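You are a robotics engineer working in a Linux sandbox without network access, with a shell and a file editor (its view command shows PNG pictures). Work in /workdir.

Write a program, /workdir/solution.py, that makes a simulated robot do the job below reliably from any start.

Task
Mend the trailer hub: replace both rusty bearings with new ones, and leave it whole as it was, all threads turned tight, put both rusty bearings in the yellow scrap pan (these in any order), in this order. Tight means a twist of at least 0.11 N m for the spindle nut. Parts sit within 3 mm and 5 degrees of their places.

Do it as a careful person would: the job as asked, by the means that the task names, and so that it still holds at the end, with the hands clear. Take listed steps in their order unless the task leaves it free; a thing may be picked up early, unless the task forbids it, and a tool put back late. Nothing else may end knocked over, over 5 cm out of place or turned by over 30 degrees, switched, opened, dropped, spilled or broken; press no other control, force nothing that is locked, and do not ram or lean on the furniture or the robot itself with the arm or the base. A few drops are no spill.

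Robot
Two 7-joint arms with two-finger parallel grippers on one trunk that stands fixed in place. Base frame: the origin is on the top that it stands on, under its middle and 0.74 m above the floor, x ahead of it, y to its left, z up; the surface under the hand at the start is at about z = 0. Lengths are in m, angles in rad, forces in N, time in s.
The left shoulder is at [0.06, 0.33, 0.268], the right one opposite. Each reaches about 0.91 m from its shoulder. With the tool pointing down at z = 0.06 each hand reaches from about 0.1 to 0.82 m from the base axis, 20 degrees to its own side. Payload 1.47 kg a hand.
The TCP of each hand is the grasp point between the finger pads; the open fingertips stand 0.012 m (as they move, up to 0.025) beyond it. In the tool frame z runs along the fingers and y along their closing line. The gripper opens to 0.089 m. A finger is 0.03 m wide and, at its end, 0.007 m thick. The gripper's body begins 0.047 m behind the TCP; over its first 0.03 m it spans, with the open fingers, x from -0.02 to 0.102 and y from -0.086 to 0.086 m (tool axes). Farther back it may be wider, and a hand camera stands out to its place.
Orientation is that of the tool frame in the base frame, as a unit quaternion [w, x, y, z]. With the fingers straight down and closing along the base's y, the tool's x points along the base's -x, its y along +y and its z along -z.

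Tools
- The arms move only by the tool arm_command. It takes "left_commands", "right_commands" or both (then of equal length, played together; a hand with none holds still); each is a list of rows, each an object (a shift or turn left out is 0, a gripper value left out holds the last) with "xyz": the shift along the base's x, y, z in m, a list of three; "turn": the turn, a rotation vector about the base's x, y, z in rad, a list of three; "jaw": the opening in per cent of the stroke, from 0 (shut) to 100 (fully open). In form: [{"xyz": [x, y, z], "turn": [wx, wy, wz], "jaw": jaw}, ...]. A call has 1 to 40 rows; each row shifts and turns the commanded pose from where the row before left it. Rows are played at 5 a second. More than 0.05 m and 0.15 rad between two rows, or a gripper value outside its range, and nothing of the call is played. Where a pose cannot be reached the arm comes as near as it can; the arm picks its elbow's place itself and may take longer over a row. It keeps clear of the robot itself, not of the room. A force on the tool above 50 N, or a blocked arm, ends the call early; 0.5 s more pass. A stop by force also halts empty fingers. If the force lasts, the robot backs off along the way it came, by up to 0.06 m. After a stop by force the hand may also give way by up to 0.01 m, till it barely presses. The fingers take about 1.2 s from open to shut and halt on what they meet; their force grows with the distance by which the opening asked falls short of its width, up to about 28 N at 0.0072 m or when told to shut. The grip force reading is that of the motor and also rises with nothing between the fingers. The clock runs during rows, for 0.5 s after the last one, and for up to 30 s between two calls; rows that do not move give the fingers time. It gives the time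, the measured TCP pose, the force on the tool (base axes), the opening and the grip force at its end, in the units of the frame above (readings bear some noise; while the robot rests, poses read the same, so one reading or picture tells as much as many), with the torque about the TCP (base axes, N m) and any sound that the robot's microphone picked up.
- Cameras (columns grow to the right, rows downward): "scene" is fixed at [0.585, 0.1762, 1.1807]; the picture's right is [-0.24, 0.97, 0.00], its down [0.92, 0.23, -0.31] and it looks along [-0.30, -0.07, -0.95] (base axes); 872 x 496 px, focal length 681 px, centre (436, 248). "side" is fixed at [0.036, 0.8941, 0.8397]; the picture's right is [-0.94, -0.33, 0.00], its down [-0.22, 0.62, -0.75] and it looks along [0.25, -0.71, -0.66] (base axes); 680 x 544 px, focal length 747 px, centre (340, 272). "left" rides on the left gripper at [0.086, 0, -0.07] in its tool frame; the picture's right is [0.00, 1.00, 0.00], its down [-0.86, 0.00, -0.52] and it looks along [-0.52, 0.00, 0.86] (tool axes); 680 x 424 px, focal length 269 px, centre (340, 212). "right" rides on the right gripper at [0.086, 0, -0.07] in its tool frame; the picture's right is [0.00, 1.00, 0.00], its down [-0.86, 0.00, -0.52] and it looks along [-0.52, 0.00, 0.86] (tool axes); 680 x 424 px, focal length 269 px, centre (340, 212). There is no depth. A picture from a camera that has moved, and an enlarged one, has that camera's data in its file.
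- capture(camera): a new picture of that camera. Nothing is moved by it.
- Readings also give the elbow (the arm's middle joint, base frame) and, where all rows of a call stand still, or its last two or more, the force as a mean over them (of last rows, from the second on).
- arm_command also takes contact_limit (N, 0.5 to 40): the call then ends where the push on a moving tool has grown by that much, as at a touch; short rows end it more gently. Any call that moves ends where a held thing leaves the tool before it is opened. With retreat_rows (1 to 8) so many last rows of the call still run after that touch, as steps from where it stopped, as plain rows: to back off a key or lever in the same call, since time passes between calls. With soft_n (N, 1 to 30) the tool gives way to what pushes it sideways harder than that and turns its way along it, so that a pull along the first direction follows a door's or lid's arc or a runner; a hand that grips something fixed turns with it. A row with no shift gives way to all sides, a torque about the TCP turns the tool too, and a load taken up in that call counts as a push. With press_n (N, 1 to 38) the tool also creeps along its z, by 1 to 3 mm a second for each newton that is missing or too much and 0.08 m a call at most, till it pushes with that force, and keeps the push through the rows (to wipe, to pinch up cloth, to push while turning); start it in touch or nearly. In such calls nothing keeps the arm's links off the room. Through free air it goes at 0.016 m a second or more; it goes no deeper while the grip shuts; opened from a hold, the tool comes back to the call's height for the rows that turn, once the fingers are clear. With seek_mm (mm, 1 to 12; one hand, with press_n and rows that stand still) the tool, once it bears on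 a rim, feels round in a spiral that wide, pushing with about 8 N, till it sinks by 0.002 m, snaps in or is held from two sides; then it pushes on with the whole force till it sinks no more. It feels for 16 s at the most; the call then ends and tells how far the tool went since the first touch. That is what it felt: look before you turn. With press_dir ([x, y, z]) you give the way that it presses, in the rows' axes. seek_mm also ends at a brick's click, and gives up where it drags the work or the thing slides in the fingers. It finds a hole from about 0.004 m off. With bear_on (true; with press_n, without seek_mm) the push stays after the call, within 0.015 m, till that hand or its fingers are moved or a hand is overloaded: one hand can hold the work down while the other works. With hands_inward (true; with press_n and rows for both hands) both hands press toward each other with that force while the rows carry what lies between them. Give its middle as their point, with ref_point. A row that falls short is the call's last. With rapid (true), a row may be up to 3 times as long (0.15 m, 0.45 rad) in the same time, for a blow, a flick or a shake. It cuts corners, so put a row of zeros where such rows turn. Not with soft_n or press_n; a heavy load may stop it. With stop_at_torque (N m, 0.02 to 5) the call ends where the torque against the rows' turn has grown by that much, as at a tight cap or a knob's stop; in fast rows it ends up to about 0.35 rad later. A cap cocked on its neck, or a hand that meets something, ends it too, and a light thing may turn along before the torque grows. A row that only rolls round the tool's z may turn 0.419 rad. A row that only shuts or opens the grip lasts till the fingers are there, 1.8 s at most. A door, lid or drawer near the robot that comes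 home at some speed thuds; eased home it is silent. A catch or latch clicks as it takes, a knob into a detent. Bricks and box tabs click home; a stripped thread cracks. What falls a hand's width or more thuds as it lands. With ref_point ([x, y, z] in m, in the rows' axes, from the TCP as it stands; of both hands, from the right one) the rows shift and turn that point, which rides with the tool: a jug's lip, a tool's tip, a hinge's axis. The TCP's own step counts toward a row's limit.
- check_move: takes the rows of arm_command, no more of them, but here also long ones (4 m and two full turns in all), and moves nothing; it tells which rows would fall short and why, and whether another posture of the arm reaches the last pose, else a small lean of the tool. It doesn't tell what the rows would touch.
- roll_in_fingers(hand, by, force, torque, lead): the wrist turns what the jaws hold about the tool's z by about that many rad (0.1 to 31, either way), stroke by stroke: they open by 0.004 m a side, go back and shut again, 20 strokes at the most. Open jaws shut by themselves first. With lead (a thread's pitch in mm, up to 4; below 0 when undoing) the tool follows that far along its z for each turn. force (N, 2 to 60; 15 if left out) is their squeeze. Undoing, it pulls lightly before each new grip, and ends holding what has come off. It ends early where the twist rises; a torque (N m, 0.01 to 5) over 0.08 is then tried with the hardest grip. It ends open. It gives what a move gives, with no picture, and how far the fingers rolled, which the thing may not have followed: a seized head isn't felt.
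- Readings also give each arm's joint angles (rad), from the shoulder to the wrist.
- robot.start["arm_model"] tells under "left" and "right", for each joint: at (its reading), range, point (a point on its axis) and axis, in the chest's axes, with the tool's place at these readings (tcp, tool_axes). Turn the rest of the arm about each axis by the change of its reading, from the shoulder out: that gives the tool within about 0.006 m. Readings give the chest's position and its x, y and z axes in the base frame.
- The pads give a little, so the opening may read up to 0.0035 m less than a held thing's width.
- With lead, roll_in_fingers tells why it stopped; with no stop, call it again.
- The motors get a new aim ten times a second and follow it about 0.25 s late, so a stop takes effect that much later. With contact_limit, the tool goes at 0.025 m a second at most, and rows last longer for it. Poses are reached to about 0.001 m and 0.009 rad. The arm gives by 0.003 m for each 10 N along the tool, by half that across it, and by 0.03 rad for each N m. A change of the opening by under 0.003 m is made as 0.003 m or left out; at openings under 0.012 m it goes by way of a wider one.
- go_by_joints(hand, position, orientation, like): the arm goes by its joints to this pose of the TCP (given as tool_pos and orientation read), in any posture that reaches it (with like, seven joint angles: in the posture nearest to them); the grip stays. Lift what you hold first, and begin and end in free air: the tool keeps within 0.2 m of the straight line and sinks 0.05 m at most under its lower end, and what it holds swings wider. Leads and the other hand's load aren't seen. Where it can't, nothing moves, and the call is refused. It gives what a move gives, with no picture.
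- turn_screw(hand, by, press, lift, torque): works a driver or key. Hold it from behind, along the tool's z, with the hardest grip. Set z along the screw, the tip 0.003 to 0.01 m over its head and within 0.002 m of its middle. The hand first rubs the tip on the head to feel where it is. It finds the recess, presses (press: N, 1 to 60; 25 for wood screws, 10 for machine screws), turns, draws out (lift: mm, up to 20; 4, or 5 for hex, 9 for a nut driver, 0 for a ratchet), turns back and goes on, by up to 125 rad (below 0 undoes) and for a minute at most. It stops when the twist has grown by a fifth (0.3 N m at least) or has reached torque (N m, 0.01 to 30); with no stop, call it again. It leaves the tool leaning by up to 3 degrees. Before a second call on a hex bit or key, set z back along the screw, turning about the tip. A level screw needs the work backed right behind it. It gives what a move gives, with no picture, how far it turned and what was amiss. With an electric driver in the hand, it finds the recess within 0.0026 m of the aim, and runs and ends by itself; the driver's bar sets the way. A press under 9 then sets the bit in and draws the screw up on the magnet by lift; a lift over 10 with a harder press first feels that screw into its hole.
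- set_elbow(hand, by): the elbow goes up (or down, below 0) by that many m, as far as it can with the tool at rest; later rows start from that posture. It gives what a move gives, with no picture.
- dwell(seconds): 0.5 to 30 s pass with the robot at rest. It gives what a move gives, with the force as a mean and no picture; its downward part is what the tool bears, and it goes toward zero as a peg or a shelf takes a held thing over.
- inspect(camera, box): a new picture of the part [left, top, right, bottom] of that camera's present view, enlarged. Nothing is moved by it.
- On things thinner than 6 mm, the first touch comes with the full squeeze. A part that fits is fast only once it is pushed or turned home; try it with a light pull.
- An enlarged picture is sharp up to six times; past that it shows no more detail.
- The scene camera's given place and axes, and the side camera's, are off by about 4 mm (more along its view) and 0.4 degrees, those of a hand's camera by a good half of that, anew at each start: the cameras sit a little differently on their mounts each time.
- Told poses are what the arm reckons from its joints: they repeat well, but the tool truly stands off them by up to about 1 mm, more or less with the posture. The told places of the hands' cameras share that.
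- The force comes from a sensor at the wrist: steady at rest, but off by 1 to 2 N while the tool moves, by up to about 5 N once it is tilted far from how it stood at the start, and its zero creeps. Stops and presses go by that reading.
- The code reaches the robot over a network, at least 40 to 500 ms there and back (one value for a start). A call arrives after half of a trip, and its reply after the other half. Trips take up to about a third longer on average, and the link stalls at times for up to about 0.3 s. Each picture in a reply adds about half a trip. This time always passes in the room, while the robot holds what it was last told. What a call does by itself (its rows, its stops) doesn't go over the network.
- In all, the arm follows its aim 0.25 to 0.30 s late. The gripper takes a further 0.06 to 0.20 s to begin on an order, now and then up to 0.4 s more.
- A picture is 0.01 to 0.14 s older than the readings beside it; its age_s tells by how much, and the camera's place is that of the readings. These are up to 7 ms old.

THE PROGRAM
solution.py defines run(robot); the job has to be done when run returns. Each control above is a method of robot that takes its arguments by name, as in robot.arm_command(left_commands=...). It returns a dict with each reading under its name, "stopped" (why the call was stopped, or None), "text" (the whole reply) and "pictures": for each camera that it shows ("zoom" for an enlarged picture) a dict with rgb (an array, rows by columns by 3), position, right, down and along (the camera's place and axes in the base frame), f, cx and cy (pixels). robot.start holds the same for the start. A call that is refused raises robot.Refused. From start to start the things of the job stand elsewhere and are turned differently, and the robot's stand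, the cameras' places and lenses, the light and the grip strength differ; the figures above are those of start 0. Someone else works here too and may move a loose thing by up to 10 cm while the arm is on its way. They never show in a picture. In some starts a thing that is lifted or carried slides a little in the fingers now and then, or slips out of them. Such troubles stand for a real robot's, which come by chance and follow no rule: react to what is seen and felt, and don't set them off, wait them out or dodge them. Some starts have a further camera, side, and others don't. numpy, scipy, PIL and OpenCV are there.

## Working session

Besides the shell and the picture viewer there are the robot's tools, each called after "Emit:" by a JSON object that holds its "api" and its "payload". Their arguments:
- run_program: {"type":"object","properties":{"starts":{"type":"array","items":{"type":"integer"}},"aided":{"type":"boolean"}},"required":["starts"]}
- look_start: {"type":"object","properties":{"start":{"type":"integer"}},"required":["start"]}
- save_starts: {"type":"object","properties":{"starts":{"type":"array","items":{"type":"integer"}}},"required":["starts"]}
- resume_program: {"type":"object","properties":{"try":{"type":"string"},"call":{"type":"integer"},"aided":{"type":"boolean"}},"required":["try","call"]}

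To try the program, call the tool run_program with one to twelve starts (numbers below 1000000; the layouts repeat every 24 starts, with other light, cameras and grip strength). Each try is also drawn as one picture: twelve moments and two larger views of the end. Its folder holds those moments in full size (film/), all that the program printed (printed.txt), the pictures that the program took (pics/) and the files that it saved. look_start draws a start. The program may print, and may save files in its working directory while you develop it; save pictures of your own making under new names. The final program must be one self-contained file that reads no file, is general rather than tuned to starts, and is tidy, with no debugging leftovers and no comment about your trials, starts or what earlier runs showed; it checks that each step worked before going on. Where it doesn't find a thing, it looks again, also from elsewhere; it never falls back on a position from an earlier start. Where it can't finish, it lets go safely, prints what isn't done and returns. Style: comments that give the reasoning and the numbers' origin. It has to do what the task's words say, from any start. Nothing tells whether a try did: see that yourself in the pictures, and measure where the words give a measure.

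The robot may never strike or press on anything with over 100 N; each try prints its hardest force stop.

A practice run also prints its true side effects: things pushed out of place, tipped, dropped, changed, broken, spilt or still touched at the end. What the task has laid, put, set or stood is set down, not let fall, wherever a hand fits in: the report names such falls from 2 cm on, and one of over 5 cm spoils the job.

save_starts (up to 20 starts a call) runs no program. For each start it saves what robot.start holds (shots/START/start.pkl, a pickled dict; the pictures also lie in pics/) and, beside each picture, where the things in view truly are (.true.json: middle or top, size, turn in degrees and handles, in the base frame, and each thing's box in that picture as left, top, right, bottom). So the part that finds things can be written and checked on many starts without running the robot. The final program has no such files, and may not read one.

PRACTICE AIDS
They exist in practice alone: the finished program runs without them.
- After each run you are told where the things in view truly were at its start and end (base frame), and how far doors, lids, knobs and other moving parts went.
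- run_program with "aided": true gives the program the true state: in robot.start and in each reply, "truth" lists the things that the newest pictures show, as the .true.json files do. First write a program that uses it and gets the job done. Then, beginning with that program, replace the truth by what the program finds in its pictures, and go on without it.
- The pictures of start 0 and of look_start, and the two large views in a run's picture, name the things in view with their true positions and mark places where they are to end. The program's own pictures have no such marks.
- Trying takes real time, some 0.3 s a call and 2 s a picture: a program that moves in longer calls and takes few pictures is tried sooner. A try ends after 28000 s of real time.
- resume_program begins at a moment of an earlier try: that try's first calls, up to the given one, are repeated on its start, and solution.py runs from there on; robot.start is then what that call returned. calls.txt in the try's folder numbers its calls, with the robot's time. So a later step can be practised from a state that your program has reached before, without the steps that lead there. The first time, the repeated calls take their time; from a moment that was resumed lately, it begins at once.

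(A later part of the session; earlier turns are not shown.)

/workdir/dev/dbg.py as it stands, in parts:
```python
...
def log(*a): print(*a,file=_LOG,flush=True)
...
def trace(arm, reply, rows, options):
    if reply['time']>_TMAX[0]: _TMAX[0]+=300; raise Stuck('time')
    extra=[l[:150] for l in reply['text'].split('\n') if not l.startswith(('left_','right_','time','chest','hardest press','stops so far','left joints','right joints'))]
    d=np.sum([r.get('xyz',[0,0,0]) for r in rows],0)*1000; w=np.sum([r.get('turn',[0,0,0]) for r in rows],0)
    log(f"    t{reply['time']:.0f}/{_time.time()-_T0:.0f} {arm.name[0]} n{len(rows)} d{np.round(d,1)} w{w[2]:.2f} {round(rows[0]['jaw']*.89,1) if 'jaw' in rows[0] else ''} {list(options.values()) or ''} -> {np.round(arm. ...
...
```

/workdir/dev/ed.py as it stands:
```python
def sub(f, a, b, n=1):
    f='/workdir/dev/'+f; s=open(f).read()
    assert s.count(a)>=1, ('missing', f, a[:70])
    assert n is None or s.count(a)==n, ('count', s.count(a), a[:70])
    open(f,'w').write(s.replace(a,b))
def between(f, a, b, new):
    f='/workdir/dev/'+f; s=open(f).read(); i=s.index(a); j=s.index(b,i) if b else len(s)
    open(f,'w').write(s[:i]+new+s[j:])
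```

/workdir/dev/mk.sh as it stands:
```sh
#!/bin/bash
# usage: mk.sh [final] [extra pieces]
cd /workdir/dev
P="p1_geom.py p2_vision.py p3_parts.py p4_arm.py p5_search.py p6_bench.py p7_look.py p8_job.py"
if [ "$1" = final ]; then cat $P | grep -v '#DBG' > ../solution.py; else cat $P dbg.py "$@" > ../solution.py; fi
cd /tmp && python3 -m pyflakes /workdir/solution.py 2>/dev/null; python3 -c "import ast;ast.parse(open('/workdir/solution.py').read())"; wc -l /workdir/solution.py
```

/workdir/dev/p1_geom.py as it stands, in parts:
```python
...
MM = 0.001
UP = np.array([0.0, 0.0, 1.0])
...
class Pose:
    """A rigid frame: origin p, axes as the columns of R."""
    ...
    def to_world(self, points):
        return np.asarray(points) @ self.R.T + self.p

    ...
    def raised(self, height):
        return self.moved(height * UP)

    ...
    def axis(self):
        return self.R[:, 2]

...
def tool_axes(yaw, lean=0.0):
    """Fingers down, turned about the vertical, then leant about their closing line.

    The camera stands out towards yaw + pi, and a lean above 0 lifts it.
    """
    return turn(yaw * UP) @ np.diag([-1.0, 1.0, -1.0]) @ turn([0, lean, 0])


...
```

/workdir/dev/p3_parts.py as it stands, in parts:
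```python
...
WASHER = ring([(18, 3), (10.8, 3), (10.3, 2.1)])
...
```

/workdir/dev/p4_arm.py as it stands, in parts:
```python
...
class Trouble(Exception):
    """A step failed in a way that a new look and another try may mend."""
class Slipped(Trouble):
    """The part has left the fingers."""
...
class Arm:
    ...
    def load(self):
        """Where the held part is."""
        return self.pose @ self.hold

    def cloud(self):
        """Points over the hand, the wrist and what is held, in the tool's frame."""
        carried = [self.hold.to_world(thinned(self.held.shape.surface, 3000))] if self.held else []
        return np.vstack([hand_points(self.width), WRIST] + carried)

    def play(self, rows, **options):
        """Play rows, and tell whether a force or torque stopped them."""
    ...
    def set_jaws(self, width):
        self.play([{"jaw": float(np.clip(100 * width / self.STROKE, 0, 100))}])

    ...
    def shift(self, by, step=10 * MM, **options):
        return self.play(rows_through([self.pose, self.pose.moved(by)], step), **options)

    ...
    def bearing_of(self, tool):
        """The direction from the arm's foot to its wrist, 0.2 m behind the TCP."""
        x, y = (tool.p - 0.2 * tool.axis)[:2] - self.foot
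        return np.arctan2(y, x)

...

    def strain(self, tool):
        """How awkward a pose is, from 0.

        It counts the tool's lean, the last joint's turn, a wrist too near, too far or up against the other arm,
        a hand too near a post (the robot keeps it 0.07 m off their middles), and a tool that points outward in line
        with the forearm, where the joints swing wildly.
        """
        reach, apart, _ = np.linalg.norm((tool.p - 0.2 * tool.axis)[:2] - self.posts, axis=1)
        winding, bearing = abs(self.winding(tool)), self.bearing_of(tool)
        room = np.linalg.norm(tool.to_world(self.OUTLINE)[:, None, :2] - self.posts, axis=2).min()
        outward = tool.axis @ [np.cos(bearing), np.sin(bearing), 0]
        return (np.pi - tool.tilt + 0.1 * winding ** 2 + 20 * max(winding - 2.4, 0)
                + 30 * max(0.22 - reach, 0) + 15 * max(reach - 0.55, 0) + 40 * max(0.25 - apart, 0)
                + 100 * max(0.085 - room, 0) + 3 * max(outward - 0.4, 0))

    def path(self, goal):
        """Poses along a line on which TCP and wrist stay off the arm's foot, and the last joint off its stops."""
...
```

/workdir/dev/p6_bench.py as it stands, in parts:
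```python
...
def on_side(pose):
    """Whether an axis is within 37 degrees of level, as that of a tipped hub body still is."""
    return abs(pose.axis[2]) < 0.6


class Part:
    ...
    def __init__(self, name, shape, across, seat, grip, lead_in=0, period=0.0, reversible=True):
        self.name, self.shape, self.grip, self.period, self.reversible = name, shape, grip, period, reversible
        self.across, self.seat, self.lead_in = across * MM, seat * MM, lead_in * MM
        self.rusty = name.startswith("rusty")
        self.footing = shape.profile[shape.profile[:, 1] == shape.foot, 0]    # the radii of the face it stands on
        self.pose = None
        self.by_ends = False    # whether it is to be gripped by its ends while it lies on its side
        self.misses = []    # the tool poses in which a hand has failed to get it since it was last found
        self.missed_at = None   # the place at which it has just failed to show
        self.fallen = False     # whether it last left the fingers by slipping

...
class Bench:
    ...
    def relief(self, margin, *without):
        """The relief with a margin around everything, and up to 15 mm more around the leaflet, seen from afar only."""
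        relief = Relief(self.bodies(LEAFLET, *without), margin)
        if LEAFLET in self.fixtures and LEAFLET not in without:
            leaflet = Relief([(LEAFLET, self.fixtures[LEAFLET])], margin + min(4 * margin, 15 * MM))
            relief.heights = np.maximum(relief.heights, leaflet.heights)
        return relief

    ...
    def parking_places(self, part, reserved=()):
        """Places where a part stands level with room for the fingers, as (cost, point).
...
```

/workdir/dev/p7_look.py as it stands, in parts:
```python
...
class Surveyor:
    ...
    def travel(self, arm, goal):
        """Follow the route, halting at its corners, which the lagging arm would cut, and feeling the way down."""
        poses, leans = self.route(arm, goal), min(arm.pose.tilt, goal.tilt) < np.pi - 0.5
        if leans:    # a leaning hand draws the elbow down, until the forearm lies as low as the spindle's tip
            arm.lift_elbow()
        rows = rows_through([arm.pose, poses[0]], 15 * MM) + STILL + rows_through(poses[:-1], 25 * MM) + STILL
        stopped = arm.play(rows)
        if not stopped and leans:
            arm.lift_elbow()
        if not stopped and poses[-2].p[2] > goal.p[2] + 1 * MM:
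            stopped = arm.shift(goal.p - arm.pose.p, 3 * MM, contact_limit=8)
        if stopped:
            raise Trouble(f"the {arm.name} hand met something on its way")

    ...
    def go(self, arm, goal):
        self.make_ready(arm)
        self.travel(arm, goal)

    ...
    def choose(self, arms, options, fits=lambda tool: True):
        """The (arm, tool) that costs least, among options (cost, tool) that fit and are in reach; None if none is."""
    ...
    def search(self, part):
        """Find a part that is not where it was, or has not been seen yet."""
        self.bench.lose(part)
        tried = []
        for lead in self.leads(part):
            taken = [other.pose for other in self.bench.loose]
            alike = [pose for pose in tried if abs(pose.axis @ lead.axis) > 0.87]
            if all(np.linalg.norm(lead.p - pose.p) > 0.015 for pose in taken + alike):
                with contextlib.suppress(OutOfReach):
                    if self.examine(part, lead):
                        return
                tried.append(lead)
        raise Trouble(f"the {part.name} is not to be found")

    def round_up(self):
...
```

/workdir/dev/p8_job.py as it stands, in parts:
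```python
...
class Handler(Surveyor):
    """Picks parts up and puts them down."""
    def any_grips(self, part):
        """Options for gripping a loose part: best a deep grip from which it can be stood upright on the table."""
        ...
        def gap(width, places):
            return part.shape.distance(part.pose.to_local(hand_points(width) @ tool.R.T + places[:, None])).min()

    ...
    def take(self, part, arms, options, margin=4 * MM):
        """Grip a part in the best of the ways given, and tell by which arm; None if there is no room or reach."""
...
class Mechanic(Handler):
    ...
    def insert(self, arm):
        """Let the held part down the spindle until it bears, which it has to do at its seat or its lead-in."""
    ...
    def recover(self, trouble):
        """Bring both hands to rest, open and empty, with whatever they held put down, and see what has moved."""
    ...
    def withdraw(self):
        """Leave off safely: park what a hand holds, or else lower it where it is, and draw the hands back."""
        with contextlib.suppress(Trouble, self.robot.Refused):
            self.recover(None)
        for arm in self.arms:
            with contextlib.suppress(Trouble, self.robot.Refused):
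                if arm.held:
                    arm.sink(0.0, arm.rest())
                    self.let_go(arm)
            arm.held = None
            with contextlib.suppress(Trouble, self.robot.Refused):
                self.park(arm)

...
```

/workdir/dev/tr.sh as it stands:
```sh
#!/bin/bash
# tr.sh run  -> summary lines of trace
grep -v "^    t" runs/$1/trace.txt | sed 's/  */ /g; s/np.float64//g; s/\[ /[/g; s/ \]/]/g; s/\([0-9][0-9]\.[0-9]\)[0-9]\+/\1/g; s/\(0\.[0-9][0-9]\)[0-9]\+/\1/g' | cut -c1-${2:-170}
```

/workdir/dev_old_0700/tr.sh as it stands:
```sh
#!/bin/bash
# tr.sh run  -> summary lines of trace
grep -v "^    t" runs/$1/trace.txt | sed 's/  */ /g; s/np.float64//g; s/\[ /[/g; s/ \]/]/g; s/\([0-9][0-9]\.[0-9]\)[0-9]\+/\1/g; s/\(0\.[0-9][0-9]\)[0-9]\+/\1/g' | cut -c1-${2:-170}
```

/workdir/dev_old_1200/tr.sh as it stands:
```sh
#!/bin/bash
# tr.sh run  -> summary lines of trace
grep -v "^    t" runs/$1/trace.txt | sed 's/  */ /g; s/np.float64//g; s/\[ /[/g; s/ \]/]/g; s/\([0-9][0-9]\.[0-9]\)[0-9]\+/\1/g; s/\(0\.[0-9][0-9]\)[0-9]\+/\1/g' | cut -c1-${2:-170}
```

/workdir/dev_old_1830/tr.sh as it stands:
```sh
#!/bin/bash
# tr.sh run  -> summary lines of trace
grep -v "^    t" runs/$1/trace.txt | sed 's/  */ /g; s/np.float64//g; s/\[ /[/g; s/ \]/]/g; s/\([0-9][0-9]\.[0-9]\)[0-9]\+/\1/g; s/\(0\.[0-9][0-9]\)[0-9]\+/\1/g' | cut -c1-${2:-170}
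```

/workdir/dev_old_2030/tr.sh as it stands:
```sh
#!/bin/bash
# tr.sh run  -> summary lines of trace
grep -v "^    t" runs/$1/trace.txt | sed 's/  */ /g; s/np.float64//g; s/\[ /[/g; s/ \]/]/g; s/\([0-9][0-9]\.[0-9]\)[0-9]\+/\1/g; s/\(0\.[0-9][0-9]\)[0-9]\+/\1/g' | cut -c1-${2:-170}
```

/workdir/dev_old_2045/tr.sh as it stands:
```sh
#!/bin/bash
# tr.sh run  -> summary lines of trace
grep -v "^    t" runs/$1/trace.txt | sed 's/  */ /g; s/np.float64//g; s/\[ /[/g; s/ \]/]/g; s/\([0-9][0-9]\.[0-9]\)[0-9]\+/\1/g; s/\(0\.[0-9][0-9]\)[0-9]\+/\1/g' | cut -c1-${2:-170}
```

```bash
cd /workdir; dev/tr.sh 045_start145 170 | grep -v "CHOSE\|check \|REVIEW" | grep -n "" | sed -n '/STEP taking the washer/,$p' | grep "DROP\|TROUBLE\|washer\|STEP" | head -60
```

```text
69:STEP taking the washer off
70:STAND [240.4 250.8] 0.51 [('washer', (140.0), 0.01, 0.74)]
71:ON SPINDLE? washer 0.88 0.1 140.0
72:TROUBLE the washer left the fingers
73: TRUTH thrust washer (0.33, 0.31, 0.03) -48.0 61
74: TRUTH thrust washer (0.28, 0.37, 0.00) 26.0 0
75:ON SPINDLE? washer 0.4 0.64 140.0
77:EXAMINED washer [242.3 244.2 155.] [246.8 250.4 136.4] tilt 0.14 score 0.15 red 0.55 through 0.39
82:EXAMINED washer [236.1 125.2 25.] [226.6 151.9 24.9] tilt 0.32 score 0.05 red 0.0 through 0.0
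84:EXAMINED washer [299.6 366.8 25.] [289.8 373.6 3.455] tilt 0.07 score 0.68 red 0.0 through 0.0
85:STEP taking the rusty outer bearing off
88:DROP rusty outer bearing [240.3 249.2 184.2] 2
89:TROUBLE dropped on purpose
96:STEP taking the hub body off
99:DROP hub body [240.2 242.3 202.6] 9
100:TROUBLE dropped on purpose
109:STEP taking the spacer off
114:STEP taking the rusty inner bearing off
121:STEP fitting the new inner bearing
133:STEP fitting the spacer
137:TROUBLE the spacer left the fingers
149:STEP fitting the hub body
161:STEP fitting the new outer bearing
172:STEP fitting the washer
174: ABSENT washer 0.46 0.63
175:CONFIRM washer [290.2 374.0 2.901] [0.40 0.42 -0.09] 0.87
176:DROP washer [242.7 255.9 173.1] 7
177:TROUBLE dropped on purpose
178: TRUTH thrust washer (-0.75, 2.193, -0.72) -73.0 90
179: TRUTH thrust washer (-0.87, 2.945, -0.72) 94.0 91
180:ON SPINDLE? washer 0.46 0.67 140.0
182:EXAMINED washer [229.9 225.6 137.] [241.2 251.3 132.8] tilt 0.09 score 0.44 red 0.0 through 0.0
183:TROUBLE no hand gets at the washer
184: TRUTH thrust washer (-0.77, 5.345, -0.72) -100.0 90
185:ON SPINDLE? washer 0.44 0.47 140.0
187:EXAMINED washer [241.2 251.3 155.] [243.5 249.7 136.1] tilt 0.03 score 0.27 red 0.0 through 0.46
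192:EXAMINED washer [219.2 133.8 25.] [196.3 163.4 26.2] tilt 0.73 score -0.11 red 0.0 through 0.0
193:EXAMINED washer [120.8 81.4 25.] [81.9 119.4 17.3] tilt 1.268 score -0.18 red 0.0 through 0.0
194:EXAMINED washer [21.9 453.6 25.] [-2.581 464.3 13.0] tilt 0.75 score -0.02 red 0.0 through 0.0
195:EXAMINED washer [36.7 559.7 25.] [9.746 562.1 31.4] tilt 0.47 score -0.24 red 0.0 through 0.0
196:EXAMINED washer [284.7 250.0 88.] [281.8 222.5 86.3] tilt 1.544 score -0.11 red 0.0 through 0.0
197:EXAMINED washer [239.7 295.0 88.] [242.7 310.9 84.7] tilt 1.139 score -0.02 red 0.0 through 0.0
198:EXAMINED washer [239.6 205.0 88.] [244.1 222.5 111.4] tilt 1.372 score -0.08 red 0.0 through 0.0
199:EXAMINED washer [194.7 250.0 88.] [214.8 265.9 112.7] tilt 1.135 score -0.13 red 0.0 through 0.0
200: SIGHTING washer False [349.9 154.7 42.6] 0.25 0.39
201:EXAMINED washer [349.9 154.7 42.6] [337.0 154.3 36.3] tilt 0.25 score 0.33 red 0.75 through 0.0
202: SIGHTING washer False [346.6 163.1 24.8] 0.22 0.39
203: SIGHTING washer False [292.2 166.8 33.0] 1.33 0.32
204: SIGHTING washer False [347.4 96.1 41.3] 0.44 0.42
205:EXAMINED washer [347.4 96.1 41.3] [337.1 95.8 25.6] tilt 0.34 score 0.2 red 0.0 through 0.0
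206: SIGHTING washer False [345.4 149.9 41.3] 0.33 0.39
207: SIGHTING washer False [346.3 153.9 23.9] 0.27 0.35
208: SIGHTING washer False [378.4 -137.8 35.3] 1.59 0.3
209: SIGHTING washer False [348.1 95.8 34.8] 0.0 0.42
210: SIGHTING washer False [348.4 160.3 35.5] 0.0 0.41
211: SIGHTING washer False [343.7 149.3 48.3] 0.56 0.36
212: SIGHTING washer True [287.0 166.4 32.9] 1.55 0.35
213:EXAMINED washer [287.0 166.4 32.9] [292.4 147.8 20.4] tilt 0.42 score -0.13 red 0.0 through 0.0
214: SIGHTING washer True [209.0 166.2 32.6] 1.6 0.3
215: SIGHTING washer False [292.3 165.9 33.0] 1.35 0.32
```

```bash
cd /workdir; python3 - <<'E'
import sys; sys.path.insert(0,'/workdir/dev')
from ed import *
sub('p7_look.py','''        stopped = arm.play(rows)
        if not stopped and leans:
''','''        try:
            stopped = arm.play(rows)
        except OutOfReach:
            arm.unfold()
            raise
        if not stopped and leans:
''')
sub('p4_arm.py','''    def strain(self, tool):''','''    def unfold(self):
        """Move the hand out and up if the elbow is folded nearly to its stop: from there it may not rise straight."""
        if self.joints[3] > 2.85:
            bearing = self.bearing_of(self.pose)
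            self.shift(30 * MM * np.array([np.cos(bearing), np.sin(bearing), 1]), 3 * MM, contact_limit=8)

    def strain(self, tool):''')
sub('p7_look.py','''        raise Trouble(f"the {part.name} is not to be found")
''','''        part.vain_searches += 1
        raise (Trouble if part.vain_searches < 3 else Stuck)(f"the {part.name} is not to be found")
''')
sub('p6_bench.py','''        self.fallen = False     # whether''','''        self.vain_searches = 0  # how often the whole table has been searched for it in vain
        self.fallen = False     # whether''')
sub('p8_job.py','''        with contextlib.suppress(Trouble, self.robot.Refused):
            self.recover(None)''','''        with contextlib.suppress(Trouble, Stuck, self.robot.Refused):
            self.recover(None)''')
E
cat > dev/side.py <<'E'

_lay=Handler.lay_aside; _DONE=set(); _ENDS=set(); _RNG=[None]
def _lay2(self, arm):
    if _RNG[0] is None: _RNG[0]=np.random.default_rng(int(self.scene.rgb.sum())%100000)
    part=arm.held
    if part.name not in _DONE and part.shape is not WASHER and abs(arm.hold.axis[2])>0.95 and len(_ENDS)<3 and _RNG[0].random()<0.6:
        _DONE.add(part.name)
        point=self.parking_places(part)[0][1]; rel=self.bench.relief(10*MM); opts=[]
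        for yaw in np.arange(12)*np.pi/6:
            R=tool_axes(yaw,1.25); tool=Pose(point-R@arm.hold.p,R)
            up=6*MM-rel.gap(tool.to_world(arm.cloud())); opts.append((30*up,tool.raised(up)))
        c=self.choose([arm],opts)
        if c:
            self.go(*c); log("DROP", part.name, arm.load.p*1000); arm.held=None; arm.set_jaws(part.opening); arm.shift(-0.03*arm.pose.axis+0.02*UP); arm.held=part
            arm.hold=Pose(arm.hold.p+[0,0,0.03],arm.hold.R)
            raise Slipped("dropped on purpose")
    _DONE.add(part.name)
    _lay(self, arm)
Handler.lay_aside=_lay2
_pick=Handler.pick_up
def _pick2(self, part, margins):
    if on_side(part.pose) and part.name not in _ENDS:
        _ENDS.add(part.name); part.by_ends=True
        arm=self.take(part,self.arms,self.any_grips(part),4*MM); log("BY ENDS",part.name,arm and (arm.name,arm.width))
        if arm: return arm
    return _pick(self,part,margins)
Handler.pick_up=_pick2
E
dev/mk.sh side.py
```

```text
2222 /workdir/solution.py
```

Emit:
{"api": "run_program", "payload": {"starts": [148,158,159,160,161,162], "aided": true}}

```text
start 148: the program ran to its end; ended at 2544 s after 1210 calls; force stops 0; side effects: none; picture: runs/046_start148/film.png
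truly, at the start (base frame, m): new blue bearing middle [0.324, -0.109, 0.026], turned 103.0 degrees; new blue bearing middle [0.16, -0.278, 0.018], turned 17.0 degrees; hub body middle [0.24, 0.25, 0.1], turned -90.0 degrees; dust cap middle [0.24, 0.25, 0.144], turned -90.0 degrees; yellow scrap pan inside top [0.54, -0.27, 0.004], turned -90.0 degrees; axle stand middle [0.24, 0.25, 0.085], turned -90.0 degrees; hub leaflet middle [0.514, 0.078, 0.133], turned -88.0 degrees; hub board middle [0.28, 0.0, 0.009], turned -90.0 degrees
truly, at the end (base frame, m): new blue bearing middle [0.24, 0.251, 0.076], turned 13.0 degrees; new blue bearing middle [0.24, 0.251, 0.128], turned 65.0 degrees; hub body middle [0.24, 0.251, 0.1], turned 179.0 degrees; thrust washer middle [0.241, 0.25, 0.14], turned -71.0 degrees; spindle nut middle [0.24, 0.25, 0.151], turned 75.0 degrees; dust cap middle [0.24, 0.251, 0.144], turned 125.0 degrees; rusty bearing middle [0.542, -0.292, 0.013], turned -120.0 degrees; rusty bearing middle [0.541, -0.236, 0.013], turned 154.0 degrees; yellow scrap pan inside top [0.54, -0.27, 0.004], turned -90.0 degrees
Trouble: dropped on purpose.
Trouble: the fingers did not shut on the dust cap.
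Trouble: dropped on purpose.
Trouble: dropped on purpose.
Trouble: the hub body does not go down to its seat.
Trouble: the rusty outer bearing left the fingers.
The hub is mended and both rusty bearings are in the pan.

start 158: the program ran to its end; ended at 2389 s after 1186 calls; force stops 0; side effects: none; picture: runs/046_start158/film.png
truly, at the start (base frame, m): new blue bearing middle [0.207, -0.091, 0.026], turned 68.0 degrees; new blue bearing middle [0.311, -0.164, 0.024], turned -166.0 degrees; hub body middle [0.24, 0.25, 0.1], turned -90.0 degrees; dust cap middle [0.24, 0.25, 0.144], turned -90.0 degrees; yellow scrap pan inside top [0.54, -0.27, 0.004], turned -90.0 degrees; hub leaflet middle [0.528, 0.26, 0.133], turned -82.0 degrees; axle stand middle [0.24, 0.25, 0.085], turned -90.0 degrees; hub board middle [0.28, 0.0, 0.009], turned -90.0 degrees
truly, at the end (base frame, m): new blue bearing middle [0.239, 0.25, 0.076], turned -6.0 degrees; new blue bearing middle [0.239, 0.25, 0.128], turned -121.0 degrees; hub body middle [0.239, 0.25, 0.1], turned -102.0 degrees; thrust washer middle [0.239, 0.25, 0.14], turned -60.0 degrees; spindle nut middle [0.239, 0.25, 0.151], turned 131.0 degrees; dust cap middle [0.239, 0.25, 0.144], turned -174.0 degrees; rusty bearing middle [0.54, -0.294, 0.013], turned -165.0 degrees; rusty bearing middle [0.541, -0.247, 0.013], turned -45.0 degrees; yellow scrap pan inside top [0.54, -0.27, 0.004], turned -90.0 degrees
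Trouble: dropped on purpose.
Trouble: the fingers did not shut on the dust cap.
Trouble: dropped on purpose.
Trouble: dropped on purpose.
Trouble: dropped on purpose.
Trouble: dropped on purpose.
Trouble: the new inner bearing is not where it was.
The hub is mended and both rusty bearings are in the pan.

start 159: the program ran to its end; ended at 2082 s after 1019 calls; force stops 0; side effects: none; picture: runs/046_start159/film.png
truly, at the start (base frame, m): new blue bearing middle [0.197, 0.039, 0.026], turned -9.0 degrees; new blue bearing middle [0.159, -0.259, 0.018], turned 101.0 degrees; hub body middle [0.24, 0.25, 0.1], turned -90.0 degrees; dust cap middle [0.24, 0.25, 0.144], turned -90.0 degrees; yellow scrap pan inside top [0.54, -0.27, 0.004], turned -90.0 degrees; hub leaflet middle [0.511, 0.21, 0.133], turned -91.0 degrees; axle stand middle [0.24, 0.25, 0.085], turned -90.0 degrees; hub board middle [0.28, 0.0, 0.009], turned -90.0 degrees; yellow scrap pan middle [0.54, -0.27, 0.014], turned -90.0 degrees
truly, at the end (base frame, m): new blue bearing middle [0.241, 0.249, 0.076], turned -99.0 degrees; new blue bearing middle [0.241, 0.249, 0.128], turned 142.0 degrees; hub body middle [0.241, 0.249, 0.1], turned -91.0 degrees; thrust washer middle [0.24, 0.249, 0.14], turned -62.0 degrees; spindle nut middle [0.241, 0.249, 0.15], turned 8.0 degrees; dust cap middle [0.241, 0.249, 0.144], turned -60.0 degrees; rusty bearing middle [0.54, -0.29, 0.013], turned -118.0 degrees; rusty bearing middle [0.543, -0.236, 0.013], turned -60.0 degrees; yellow scrap pan inside top [0.54, -0.27, 0.004], turned -90.0 degrees
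Trouble: dropped on purpose.
Trouble: dropped on purpose.
The hub is mended and both rusty bearings are in the pan.

start 160: the program ran to its end; ended at 2259 s after 1018 calls; force stops 0; side effects: none; picture: runs/046_start160/film.png
truly, at the start (base frame, m): new blue bearing middle [0.199, 0.071, 0.026], turned 155.0 degrees; new blue bearing middle [0.293, -0.223, 0.024], turned -139.0 degrees; hub body middle [0.24, 0.25, 0.1], turned -90.0 degrees; dust cap middle [0.24, 0.25, 0.144], turned -90.0 degrees; yellow scrap pan inside top [0.54, -0.27, 0.004], turned -90.0 degrees; axle stand middle [0.24, 0.25, 0.085], turned -90.0 degrees; hub leaflet middle [0.559, 0.218, 0.133], turned -95.0 degrees; hub board middle [0.28, 0.0, 0.009], turned -90.0 degrees
truly, at the end (base frame, m): new blue bearing middle [0.241, 0.25, 0.076], turned 62.0 degrees; new blue bearing middle [0.241, 0.25, 0.128], turned -99.0 degrees; hub body middle [0.241, 0.25, 0.1], turned -93.0 degrees; thrust washer middle [0.241, 0.25, 0.14], turned -56.0 degrees; spindle nut middle [0.241, 0.25, 0.15], turned -24.0 degrees; dust cap middle [0.241, 0.25, 0.144], turned -120.0 degrees; rusty bearing middle [0.54, -0.293, 0.013], turned -165.0 degrees; rusty bearing middle [0.541, -0.236, 0.013], turned -75.0 degrees; yellow scrap pan inside top [0.54, -0.27, 0.004], turned -90.0 degrees
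Trouble: dropped on purpose.
Trouble: the fingers did not shut on the dust cap.
The hub is mended and both rusty bearings are in the pan.

start 161: the program ran to its end; ended at 2568 s after 1245 calls; force stops 0; side effects: none; picture: runs/046_start161/film.png
truly, at the start (base frame, m): new blue bearing middle [0.258, -0.318, 0.024], turned -63.0 degrees; new blue bearing middle [0.235, -0.098, 0.026], turned 69.0 degrees; hub body middle [0.24, 0.25, 0.1], turned -90.0 degrees; dust cap middle [0.24, 0.25, 0.144], turned -90.0 degrees; yellow scrap pan inside top [0.54, -0.27, 0.004], turned -90.0 degrees; hub leaflet middle [0.529, 0.22, 0.133], turned -94.0 degrees; axle stand middle [0.24, 0.25, 0.085], turned -90.0 degrees; hub board middle [0.28, 0.0, 0.009], turned -90.0 degrees; yellow scrap pan middle [0.54, -0.27, 0.014], turned -90.0 degrees
truly, at the end (base frame, m): new blue bearing middle [0.239, 0.252, 0.128], turned -95.0 degrees; new blue bearing middle [0.24, 0.252, 0.076], turned -24.0 degrees; hub body middle [0.24, 0.252, 0.1], turned -3.0 degrees; thrust washer middle [0.239, 0.252, 0.14], turned -72.0 degrees; spindle nut middle [0.239, 0.251, 0.15], turned -83.0 degrees; dust cap middle [0.24, 0.252, 0.144], turned 50.0 degrees; rusty bearing middle [0.54, -0.292, 0.013], turned -120.0 degrees; rusty bearing middle [0.54, -0.237, 0.013], turned -90.0 degrees; yellow scrap pan inside top [0.54, -0.27, 0.004], turned -90.0 degrees
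Trouble: dropped on purpose.
Trouble: the fingers did not shut on the dust cap.
Trouble: dropped on purpose.
Trouble: the fingers did not shut on the new outer bearing.
Trouble: the right hand fell short of its place.
Trouble: the fingers did not shut on the new outer bearing.
Trouble: dropped on purpose.
The hub is mended and both rusty bearings are in the pan.

start 162: the program ran to its end; ended at 1575 s after 861 calls; force stops 0; side effects: none; picture: runs/046_start162/film.png
truly, at the start (base frame, m): new blue bearing middle [0.161, 0.005, 0.02], turned 64.0 degrees; new blue bearing middle [0.254, -0.168, 0.024], turned -143.0 degrees; hub body middle [0.24, 0.35, 0.1], turned -90.0 degrees; dust cap middle [0.24, 0.35, 0.144], turned -90.0 degrees; yellow scrap pan inside top [0.54, -0.17, 0.004], turned -90.0 degrees; hub board middle [0.28, 0.1, 0.009], turned -90.0 degrees; hub leaflet middle [0.518, 0.306, 0.133], turned -90.0 degrees
truly, at the end (base frame, m): new blue bearing middle [0.24, 0.35, 0.076], turned 167.0 degrees; new blue bearing middle [0.24, 0.35, 0.128], turned -54.0 degrees; hub body middle [0.24, 0.35, 0.1], turned -90.0 degrees; thrust washer middle [0.24, 0.35, 0.14], turned -45.0 degrees; spindle nut middle [0.24, 0.35, 0.151], turned 51.0 degrees; dust cap middle [0.24, 0.35, 0.144], turned -60.0 degrees; rusty bearing middle [0.541, -0.138, 0.013], turned 151.0 degrees; rusty bearing middle [0.541, -0.192, 0.013], turned -119.0 degrees; yellow scrap pan inside top [0.54, -0.17, 0.004], turned -90.0 degrees
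The hub is mended and both rusty bearings are in the pan.
```

```bash
cd /workdir; for r in 148 158 160 161 159; do echo == $r; grep -B3 "did not shut" runs/046_start$r/trace.txt | sed 's/  */ /g' | cut -c1-150 | grep -v "^--" | head -12; grep "BY ENDS" runs/046_start$r/trace.txt; done
```

```text
== 148
 t372/372 l n1 d[0 0 0] w0.00 0.0 -> [338.2 17.2 57.9] hd1.57 F[ 0.2 -0.3 0.6] T-0.01 w40.8 j[-0.9 -0.7 1.8 2.4 0.9 0.9 -1.4] 
 t373/373 l n3 d[0 0 0] w0.00 -> [338.2 17.2 57.9] hd1.57 F[ 0.2 -0.5 0.7] T-0.01 w40.3 j[-0.9 -0.7 1.8 2.4 0.9 0.9 -1.4] 
 t374/376 l n1 d[0 0 0] w0.00 65.0 -> [338.2 17.1 57.9] hd1.57 F[ 0. -0.5 0.6] T-0.01 w64.5 j[-0.9 -0.7 1.8 2.4 0.9 0.9 -1.4] 
TROUBLE the fingers did not shut on the dust cap
BY ENDS spindle nut ('left', 0.0148)
BY ENDS spacer ('left', 0.0341)
== 158
 t316/353 l n1 d[0 0 0] w0.00 0.0 -> [342. 21.7 57.4] hd1.62 F[-0.6 -0.3 0.7] T-0.01 w40.7 j[-1. -0.7 1.8 2.4 0.9 0.9 -1.3] 
 t318/356 l n3 d[0 0 0] w0.00 -> [341.9 21.7 57.4] hd1.62 F[-0.4 -0.1 -0.1] T-0.01 w40.3 j[-1. -0.7 1.8 2.4 0.9 0.9 -1.3] 
 t319/359 l n1 d[0 0 0] w0.00 65.0 -> [341.9 21.7 57.4] hd1.62 F[-0.3 -0.3 -0.4] T0.0 w64.4 j[-1. -0.7 1.8 2.4 0.9 0.9 -1.3] 
TROUBLE the fingers did not shut on the dust cap
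BY ENDS spindle nut ('left', 0.0148)
BY ENDS spacer ('left', 0.034)
== 160
 t1780/2548 l n1 d[0 0 0] w0.00 0.0 -> [215.6 -15.2 57.9] hd1.04 F[0.1 0.8 1.2] T-0.01 w39.9 j[ 0.8 0. 0.4 2.6 -0. 0.5 -0.9] 
 t1782/2552 l n3 d[0 0 0] w0.00 -> [215.7 -15. 57.9] hd1.04 F[-0.1 0.5 1. ] T-0.01 w39.9 j[ 0.8 0. 0.4 2.6 -0. 0.5 -0.9] 
 t1783/2556 l n1 d[0 0 0] w0.00 65.0 -> [215.8 -15. 57.8] hd1.04 F[-0.3 0.7 1. ] T-0.01 w65.1 j[ 0.8 0. 0.4 2.6 -0. 0.5 -0.9] 
TROUBLE the fingers did not shut on the dust cap
== 161
 t328/352 l n1 d[0 0 0] w0.00 0.0 -> [342.4 22.4 57.5] hd1.60 F[-1.1 -0.2 1. ] T-0.01 w40.8 j[-1. -0.6 1.8 2.4 0.9 0.9 -1.4] 
 t329/355 l n3 d[0 0 0] w0.00 -> [342.3 22.4 57.5] hd1.60 F[-1. -0.2 0.1] T0.0 w40.4 j[-1. -0.6 1.8 2.4 0.9 0.9 -1.4] 
 t331/359 l n1 d[0 0 0] w0.00 65.0 -> [342.4 22.4 57.5] hd1.60 F[-0.8 -0.2 0.2] T0.0 w65.2 j[-1. -0.6 1.8 2.4 0.9 0.9 -1.4] 
TROUBLE the fingers did not shut on the dust cap
 t1286/1576 r n1 d[0 0 0] w0.00 0.0 -> [ 259.6 -317.4 59.2] hd3.14 F[ 0.1 0.2 -0.1] T0.0 w0.0 j[-0.2 -0.7 0.4 3.2 0.4 0.7 -0.2] 
 t1287/1577 r n3 d[0 0 0] w0.00 -> [ 259.6 -317.4 59.2] hd3.14 F[ 0.1 0.1 -0.1] T0.0 w0.0 j[-0.2 -0.7 0.4 3.2 0.4 0.7 -0.2] 
 t1289/1578 r n1 d[0 0 0] w0.00 56.0 -> [ 259.5 -317.4 59.1] hd3.14 F[ 0.2 0.1 -0.1] T0.0 w55.6 j[-0.2 -0.7 0.4 3.2 0.4 0.7 -0.2] 
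TROUBLE the fingers did not shut on the new outer bearing
 t1372/1647 r n1 d[0 0 0] w0.00 0.0 -> [ 260. -318.2 57.8] hd2.36 F[1. 0.4 1.8] T0.0 w0.0 j[-0.2 -0.7 0.4 3.2 0.4 0.7 0.6] 
 t1373/1651 r n3 d[0 0 0] w0.00 -> [ 260. -318.2 57.8] hd2.36 F[1.2 0.5 1.9] T0.01 w0.0 j[-0.2 -0.7 0.4 3.2 0.4 0.7 0.6] 
 t1375/1654 r n1 d[0 0 0] w0.00 56.0 -> [ 259.7 -317.4 57.1] hd2.36 F[ 0.1 0.1 -0.1] T0.0 w56.0 j[-0.2 -0.7 0.4 3.2 0.4 0.7 0.6] 
TROUBLE the fingers did not shut on the new outer bearing
BY ENDS spindle nut ('left', 0.0148)
BY ENDS new outer bearing ('left', 0.018)
== 159
BY ENDS spindle nut ('left', 0.0148)
```

```bash
cd /workdir; dev/tr.sh 046_start161 170 | grep -v "REVIEW" | sed -n '/STEP fitting the new outer/,/STEP fitting the washer/p' | cut -c1-190 | head -50
```

```text
STEP fitting the new outer bearing
STAND [239.6 252.2] 0.48 [('hub body', (100.0), -0.01, 0.72)]
 ABSENT new outer bearing 0.39 0.47
 CHOSE right [0.25 -0.31 0.04] yaw -3.14 tilt 0.0 cost 1.58
CONFIRM new outer bearing [259.2 -317.4 24.3] [-0.17 0.01 0.37] 0.93
TROUBLE the fingers did not shut on the new outer bearing
STAND [239.4 251.9] 0.49 [('hub body', (100.0), -0.01, 0.72)]
 ABSENT new outer bearing 0.39 0.47
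 CHOSE right [0.25 -0.31 0.04] yaw -2.35 tilt 0.0 cost 1.64
CONFIRM new outer bearing [259.4 -317.6 24.7] [0.22 -0.22 0.38] 0.91
TROUBLE the right hand fell short of its place
STAND [239.7 252.0] 0.49 [('hub body', (100.0), -0.01, 0.73)]
 ABSENT new outer bearing 0.41 0.48
 CHOSE right [0.25 -0.31 0.04] yaw 2.36 tilt 0.0 cost 1.65
CONFIRM new outer bearing [259.7 -317.8 24.6] [0.24 -0.14 -0.11] 0.92
TROUBLE the fingers did not shut on the new outer bearing
 TRUTH new blue bearing (0.26, -0.30, 0.02) -63.0 0
STAND [239.7 252.2] 0.49 [('hub body', (100.0), -0.01, 0.73)]
 ABSENT new outer bearing 0.38 0.49
 CHOSE right [0.27 -0.31 0.04] yaw -2.88 tilt 0.0 cost 1.7
CONFIRM new outer bearing [268.5 -307.7 24.6] [8.767 10.0 -0.03] 0.93
 CHOSE right [0.22 -0.10 0.06] yaw 3.14 tilt 1.25 cost 2.37
 ELBOW right [0.22 -0.10 0.14] [0.02 -0.34 0.56] [1.258 -0.23 0.54 2.927 -1.176 1.265 2.679]
DROP new outer bearing [240.6 -101.5 44.5]
TROUBLE dropped on purpose
 TRUTH new blue bearing (0.23, -0.10, 0.03) -88.0 90
 ELBOW right [0.19 -0.10 0.09] [0.05 -0.25 0.55] [1.269 0.09 0.62 2.84 -1.204 1.381 2.943]
 ELBOW right [0.38 -0.6 0.4] [0.04 -0.35 0.56] [-0.07 -0.20 -0.54 1.731 -0.10 1.588 -0.60]
ON SPINDLE? new outer bearing 0.45 0.49 128.0
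STAND [239.5 252.2] 0.51 [('hub body', (100.0), -0.01, 0.74)]
 CHOSE left [0.24 -0.10 0.10] yaw 2.09 tilt 0.0 cost 0.0
 CHOSE left [0.24 -0.10 0.10] yaw 0.52 tilt 0.0 cost 0.21
EXAMINED new outer bearing [240.5 -102.2 26.] [234.1 -103.0 37.1] tilt 1.559 score 0.59 red 0.0 through 0.0
 CHOSE left [0.23 -0.10 0.05] yaw 1.61 tilt 0.01 cost 4.74
CONFIRM new outer bearing [233.9 -101.3 37.1] [-0.17 1.735 -0.01] 0.53
BY ENDS new outer bearing ('left', 0.01)
 CHOSE left [0.24 -0.10 0.05] yaw 1.61 tilt 0.0 cost 0.37
 CHOSE left [0.24 -0.10 0.10] yaw 2.09 tilt 0.0 cost 0.0
 CHOSE left [0.24 -0.10 0.10] yaw 0.52 tilt 0.0 cost 0.21
EXAMINED new outer bearing [241.1 -100.9 26.] [241.4 -103.6 36.4] tilt 1.555 score 0.52 red 0.0 through 0.0
 CHOSE left [0.25 -0.10 0.04] yaw -3.1 tilt 0.6 cost 1.88
 ELBOW left [0.24 -0.10 0.10] [0.14 0.25 0.54] [0.38 0.23 0.79 2.215 -0.23 0.77 -1.272]
CONFIRM new outer bearing [240.8 -102.5 36.3] [-0.59 1.084 -0.06] 0.85
 CHOSE left [0.21 -0.09 0.04] yaw 2.66 tilt 0.8 cost 1.35
 ELBOW left [0.21 -0.09 0.12] [0.06 0.28 0.56] [0.53 -0.02 0.86 2.532 -1.454 0.59 2.183]
 ELBOW left [0.21 -0.09 0.09] [0.10 0.25 0.55] [0.52 0.14 0.89 2.515 -1.632 0.70 2.334]
 ELBOW left [0.38 0.59 0.40] [0.03 0.36 0.56] [0.15 -0.23 -0.72 1.719 -0.15 1.606 -0.56]
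 CHOSE left [0.22 -0.10 0.10] yaw 2.09 tilt 0.0 cost 0.0
 CHOSE left [0.22 -0.10 0.10] yaw 0.52 tilt 0.0 cost 0.2
EXAMINED new outer bearing [220.9 -101.8 26.] [219.9 -101.2 25.5] tilt 0.00 score 0.76 red 0.0 through 0.0
```

```bash
cd /workdir; awk '/STEP fitting the new outer/{f=1} f' runs/046_start161/trace.txt | sed 's/  */ /g' | cut -c1-260 | head -24; echo; echo "J4 maxima by run:"; for f in runs/04[4-6]*/trace.txt; do grep -o " [lr] n.* j\[[^]]*\]" $f | sed 's/.*j\[//;s/\]//' | awk -v f=$f '{if($4>m)m=$4; if($4>=3.1)n++} END{printf "%s:%s(%d) ", substr(f,6,12), m, n}'; done; echo; python3 - <<'E'
import pickle,glob
s=pickle.load(open(sorted(glob.glob('/workdir/shots/*/start.pkl'))[0],'rb'))
print(s['arm_model']['right'])
E
```

```text
STEP fitting the new outer bearing
 t1256/1553 l n4 d[0.1 1.1 0.6] w0.01 -> [240.1 252.5 200.3] hd2.73 F[-0.5 -0.6 0.1] T-0.02 w73.6 j[ 0.3 -1.1 0.1 2.9 0.1 1.3 -0.1] 
STAND [239.622 252.212] 0.48 [('hub body', np.float64(100.0), -0.01, 0.72)]
 ABSENT new outer bearing 0.39 0.47
 t1265/1562 l n25 d[139.9 347.5 199.7] w0.41 -> [380.2 599.9 400.5] hd3.14 F[-0.5 -0.7 0.1] T-0.02 w73.6 j[ 0. -0.2 -0.6 1.7 -0.1 1.6 -0.6] 
 CHOSE right [ 0.259 -0.317 0.042] yaw -3.14 tilt 0.0 cost 1.58
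 t1271/1566 r n26 d[-120.9 282.9 -280.4] w0.01 -> [ 258.6 -317. 121.2] hd-3.13 F[ 0.1 0.3 -0.2] T0.0 w74.0 j[-0. -1. 0.1 3.1 0.1 1. -0. ] 
 t1274/1568 r n15 d[ 0.9 -0.5 -43.6] w0.00 [8] -> [ 259.9 -316.6 77.6] hd-3.13 F[0.2 0.2 0. ] T0.0 w74.0 j[ 0. -0.8 0.1 3.2 0.1 0.8 -0. ] 
 t1276/1569 r n1 d[0 0 0] w0.00 56.0 -> [ 259.8 -316.7 77.5] hd-3.13 F[0.2 0.1 0. ] T0.0 w56.0 j[ 0. -0.8 0.1 3.2 0.1 0.8 -0. ] 
CONFIRM new outer bearing [ 259.278 -317.475 24.371] [-0.176 0.012 0.371] 0.93
 t1278/1571 r n4 d[ -0.5 -0.8 -14.5] w-0.01 [8] -> [ 259.8 -317.6 63.1] hd3.14 F[0.1 0.3 0. ] T-0.01 w56.0 j[-0.2 -0.8 0.4 3.2 0.4 0.7 -0.2] 
 t1279/1572 r n1 d[-0.3 0.1 -0.1] w0.00 [10] -> [ 259.8 -317.6 63.1] hd3.14 F[ 0.2 0.3 -0.1] T0.0 w56.0 j[-0.2 -0.8 0.4 3.2 0.4 0.7 -0.2] 
 t1280/1572 r n1 d[-0.3 0.1 -0.1] w0.00 [10] -> [ 258.6 -317.9 62.8] hd-3.13 F[ 0.2 0.3 -0.1] T0.0 w56.0 j[-0.2 -0.8 0.4 3.2 0.4 0.7 -0.2] 
 t1280/1573 r n1 d[0.3 0.2 0.1] w-0.00 [10] -> [ 259.2 -316.8 62.8] hd3.14 F[ 0.3 0.2 -0.3] T0.0 w56.0 j[-0.2 -0.8 0.4 3.2 0.4 0.7 -0.2] 
 t1283/1574 r n7 d[ 0.1 -0.7 -20.6] w0.00 [6] -> [ 259.6 -317.4 59.2] hd3.14 F[ 0.1 0.1 -0.2] T0.0 w56.0 j[-0.2 -0.7 0.4 3.2 0.4 0.7 -0.2] 
 t1284/1575 r n3 d[0 0 0] w0.00 -> [ 259.5 -317.4 59.2] hd3.14 F[ 0.2 0.1 -0.2] T0.0 w56.0 j[-0.2 -0.7 0.4 3.2 0.4 0.7 -0.2] 
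 t1286/1576 r n1 d[0 0 0] w0.00 0.0 -> [ 259.6 -317.4 59.2] hd3.14 F[ 0.1 0.2 -0.1] T0.0 w0.0 j[-0.2 -0.7 0.4 3.2 0.4 0.7 -0.2] 
 t1287/1577 r n3 d[0 0 0] w0.00 -> [ 259.6 -317.4 59.2] hd3.14 F[ 0.1 0.1 -0.1] T0.0 w0.0 j[-0.2 -0.7 0.4 3.2 0.4 0.7 -0.2] 
 t1289/1578 r n1 d[0 0 0] w0.00 56.0 -> [ 259.5 -317.4 59.1] hd3.14 F[ 0.2 0.1 -0.1] T0.0 w55.6 j[-0.2 -0.7 0.4 3.2 0.4 0.7 -0.2] 
TROUBLE the fingers did not shut on the new outer bearing
 t1296/1583 r n30 d[ 120.5 -282.6 340.9] w0.00 -> [ 378.9 -600.6 399.9] hd-3.14 F[ 0.1 0.2 -0.3] T0.0 w55.6 j[-0.6 -0.2 -0.1 1.7 -0. 1.6 -0.7] 
REVIEW new outer bearing [-4. 4. 0.] 0.85
REVIEW dust cap [-5. 2. 0.] 0.65
REVIEW spindle nut [-3. 3. 0.] 0.64

J4 maxima by run:
044_start143:3.1(44) 044_start144:3.1(27) 044_start145:3.1(2) 044_start146:3.1(24) 044_start147:3.2(61) 044_start148:3.1(9) 044_start149:3.1(16) 044_start150:3.1(35) 044_start151:3.2(5) 044_start152:3.1(14) 044_start153:3.1(56) 044_start210:3.1(39) 045_start144:3.(0) 045_start145:3.1(32) 045_start148:3.1(8) 045_start149:3.1(8) 045_start154:3.1(34) 045_start155:3.1(19) 045_start156:3.1(27) 045_start157:3.2(28) 046_start148:3.1(27) 046_start158:3.1(47) 046_start159:3.1(8) 046_start160:3.1(33) 046_start161:3.2(47) 046_start162:3.1(36) 
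{'at': [0.71855, -0.0007, 0.06842, 1.5591, -0.0014, 1.58528, -2.34572], 'range': [[-3.05433, 3.05433], [-2.02458, 2.05949], [-3.05433, 3.05433], [-0.05236, 3.15905], [-3.05433, 3.05433], [-1.65806, 3.10669], [-3.05433, 3.05433]], 'point': [[0.06, -0.33, 0.0], [0.06, -0.33, 0.0], [0.0599, -0.3301, 0.293], [0.0969, -0.2929, 0.2931], [0.3381, -0.0511, 0.3748], [0.3381, -0.0511, 0.3748], [0.3917, 0.0025, 0.2776]], 'axis': [[0.0, 0.0, 1.0], [-0.6582, 0.7528, 0.0], [-0.0005, -0.0004, 1.0], [-0.7082, 0.706, 0.0], [0.706, 0.7081, 0.0123], [-0.7082, 0.7061, -0.0014], [-0.0006, -0.0025, -1.0]], 'slides': [False, False, False, False, False, False, False], 'tcp': [0.3916, 0.0021, 0.1278], 'tool_axes': [[-1.0, 0.009, 0.0006], [0.009, 1.0, -0.0025], [-0.0006, -0.0025, -1.0]]}
```

```bash
cd /workdir; cat > /tmp/t52.py <<'E'
import re,glob,pickle,numpy as np
from scipy.spatial.transform import Rotation as Ro
s=pickle.load(open(sorted(glob.glob('/workdir/shots/*/start.pkl'))[0],'rb'))
def fk(name,j):
    m=s['arm_model'][name]; R=np.eye(3); t=np.zeros(3); pts=[]
    for a,p,ax,q in zip(m['at'],m['point'],m['axis'],j):
        pts.append(R@p+t)
        r=Ro.from_rotvec(np.array(ax)*(q-a)).as_matrix()
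        t=R@(np.array(p)-r@p)+t; R=R@r
    return R@m['tcp']+t, R@np.array(m['tool_axes'][2]), pts
out=[]
for run in sorted(glob.glob('/workdir/runs/04[4-6]*/trace.txt')):
    for l in open(run):
        m=re.search(r'^    t\S+ ([lr]) .*-> \[(.*?)\] hd.* j\[(.*?)\]',l)
        if m:
            j=np.array(m[3].split(),float)
            if j[3]<2.7 or m[1]!='r' and np.random.rand()<0.8: continue
            name='left' if m[1]=='l' else 'right'
            p,ax,pts=fk(name,j); sh=pts[0]
            w0=p-0.247*ax-sh; u=np.array([0,0,0.3])-w0; u-=ax*(u@ax); u/=np.linalg.norm(u)
            out.append((j[3],np.linalg.norm(pts[5]-sh),np.linalg.norm(w0+0.076*u),np.arccos(-ax[2])))
out=np.array(out)
for v in np.unique(out[:,0]):
    for lean in (0,1):
        o=out[(out[:,0]==v)&((out[:,3]>0.25)==lean)]
        if len(o): print(v,lean,len(o),'true',o[:,1].mean().round(3),'approx',np.percentile(o[:,2],[0,5,50,95,100]).round(3))
E
python3 /tmp/t52.py
```

```text
2.7 0 202 true 0.269 approx [0.238 0.244 0.267 0.27  0.27 ]
2.7 1 63 true 0.269 approx [0.215 0.235 0.264 0.271 0.283]
2.8 0 574 true 0.24 approx [0.207 0.218 0.239 0.24  0.241]
2.8 1 119 true 0.24 approx [0.2   0.206 0.236 0.248 0.256]
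2.9 0 1100 true 0.211 approx [0.18  0.193 0.208 0.211 0.212]
2.9 1 144 true 0.211 approx [0.182 0.189 0.209 0.224 0.234]
3.0 0 682 true 0.181 approx [0.159 0.17  0.18  0.181 0.182]
3.0 1 190 true 0.181 approx [0.158 0.165 0.181 0.189 0.201]
3.1 0 196 true 0.151 approx [0.142 0.143 0.15  0.151 0.152]
3.1 1 18 true 0.151 approx [0.15  0.15  0.155 0.17  0.177]
3.2 0 24 true 0.122 approx [0.113 0.118 0.119 0.122 0.122]
3.2 1 1 true 0.122 approx [0.116 0.116 0.116 0.116 0.116]
```

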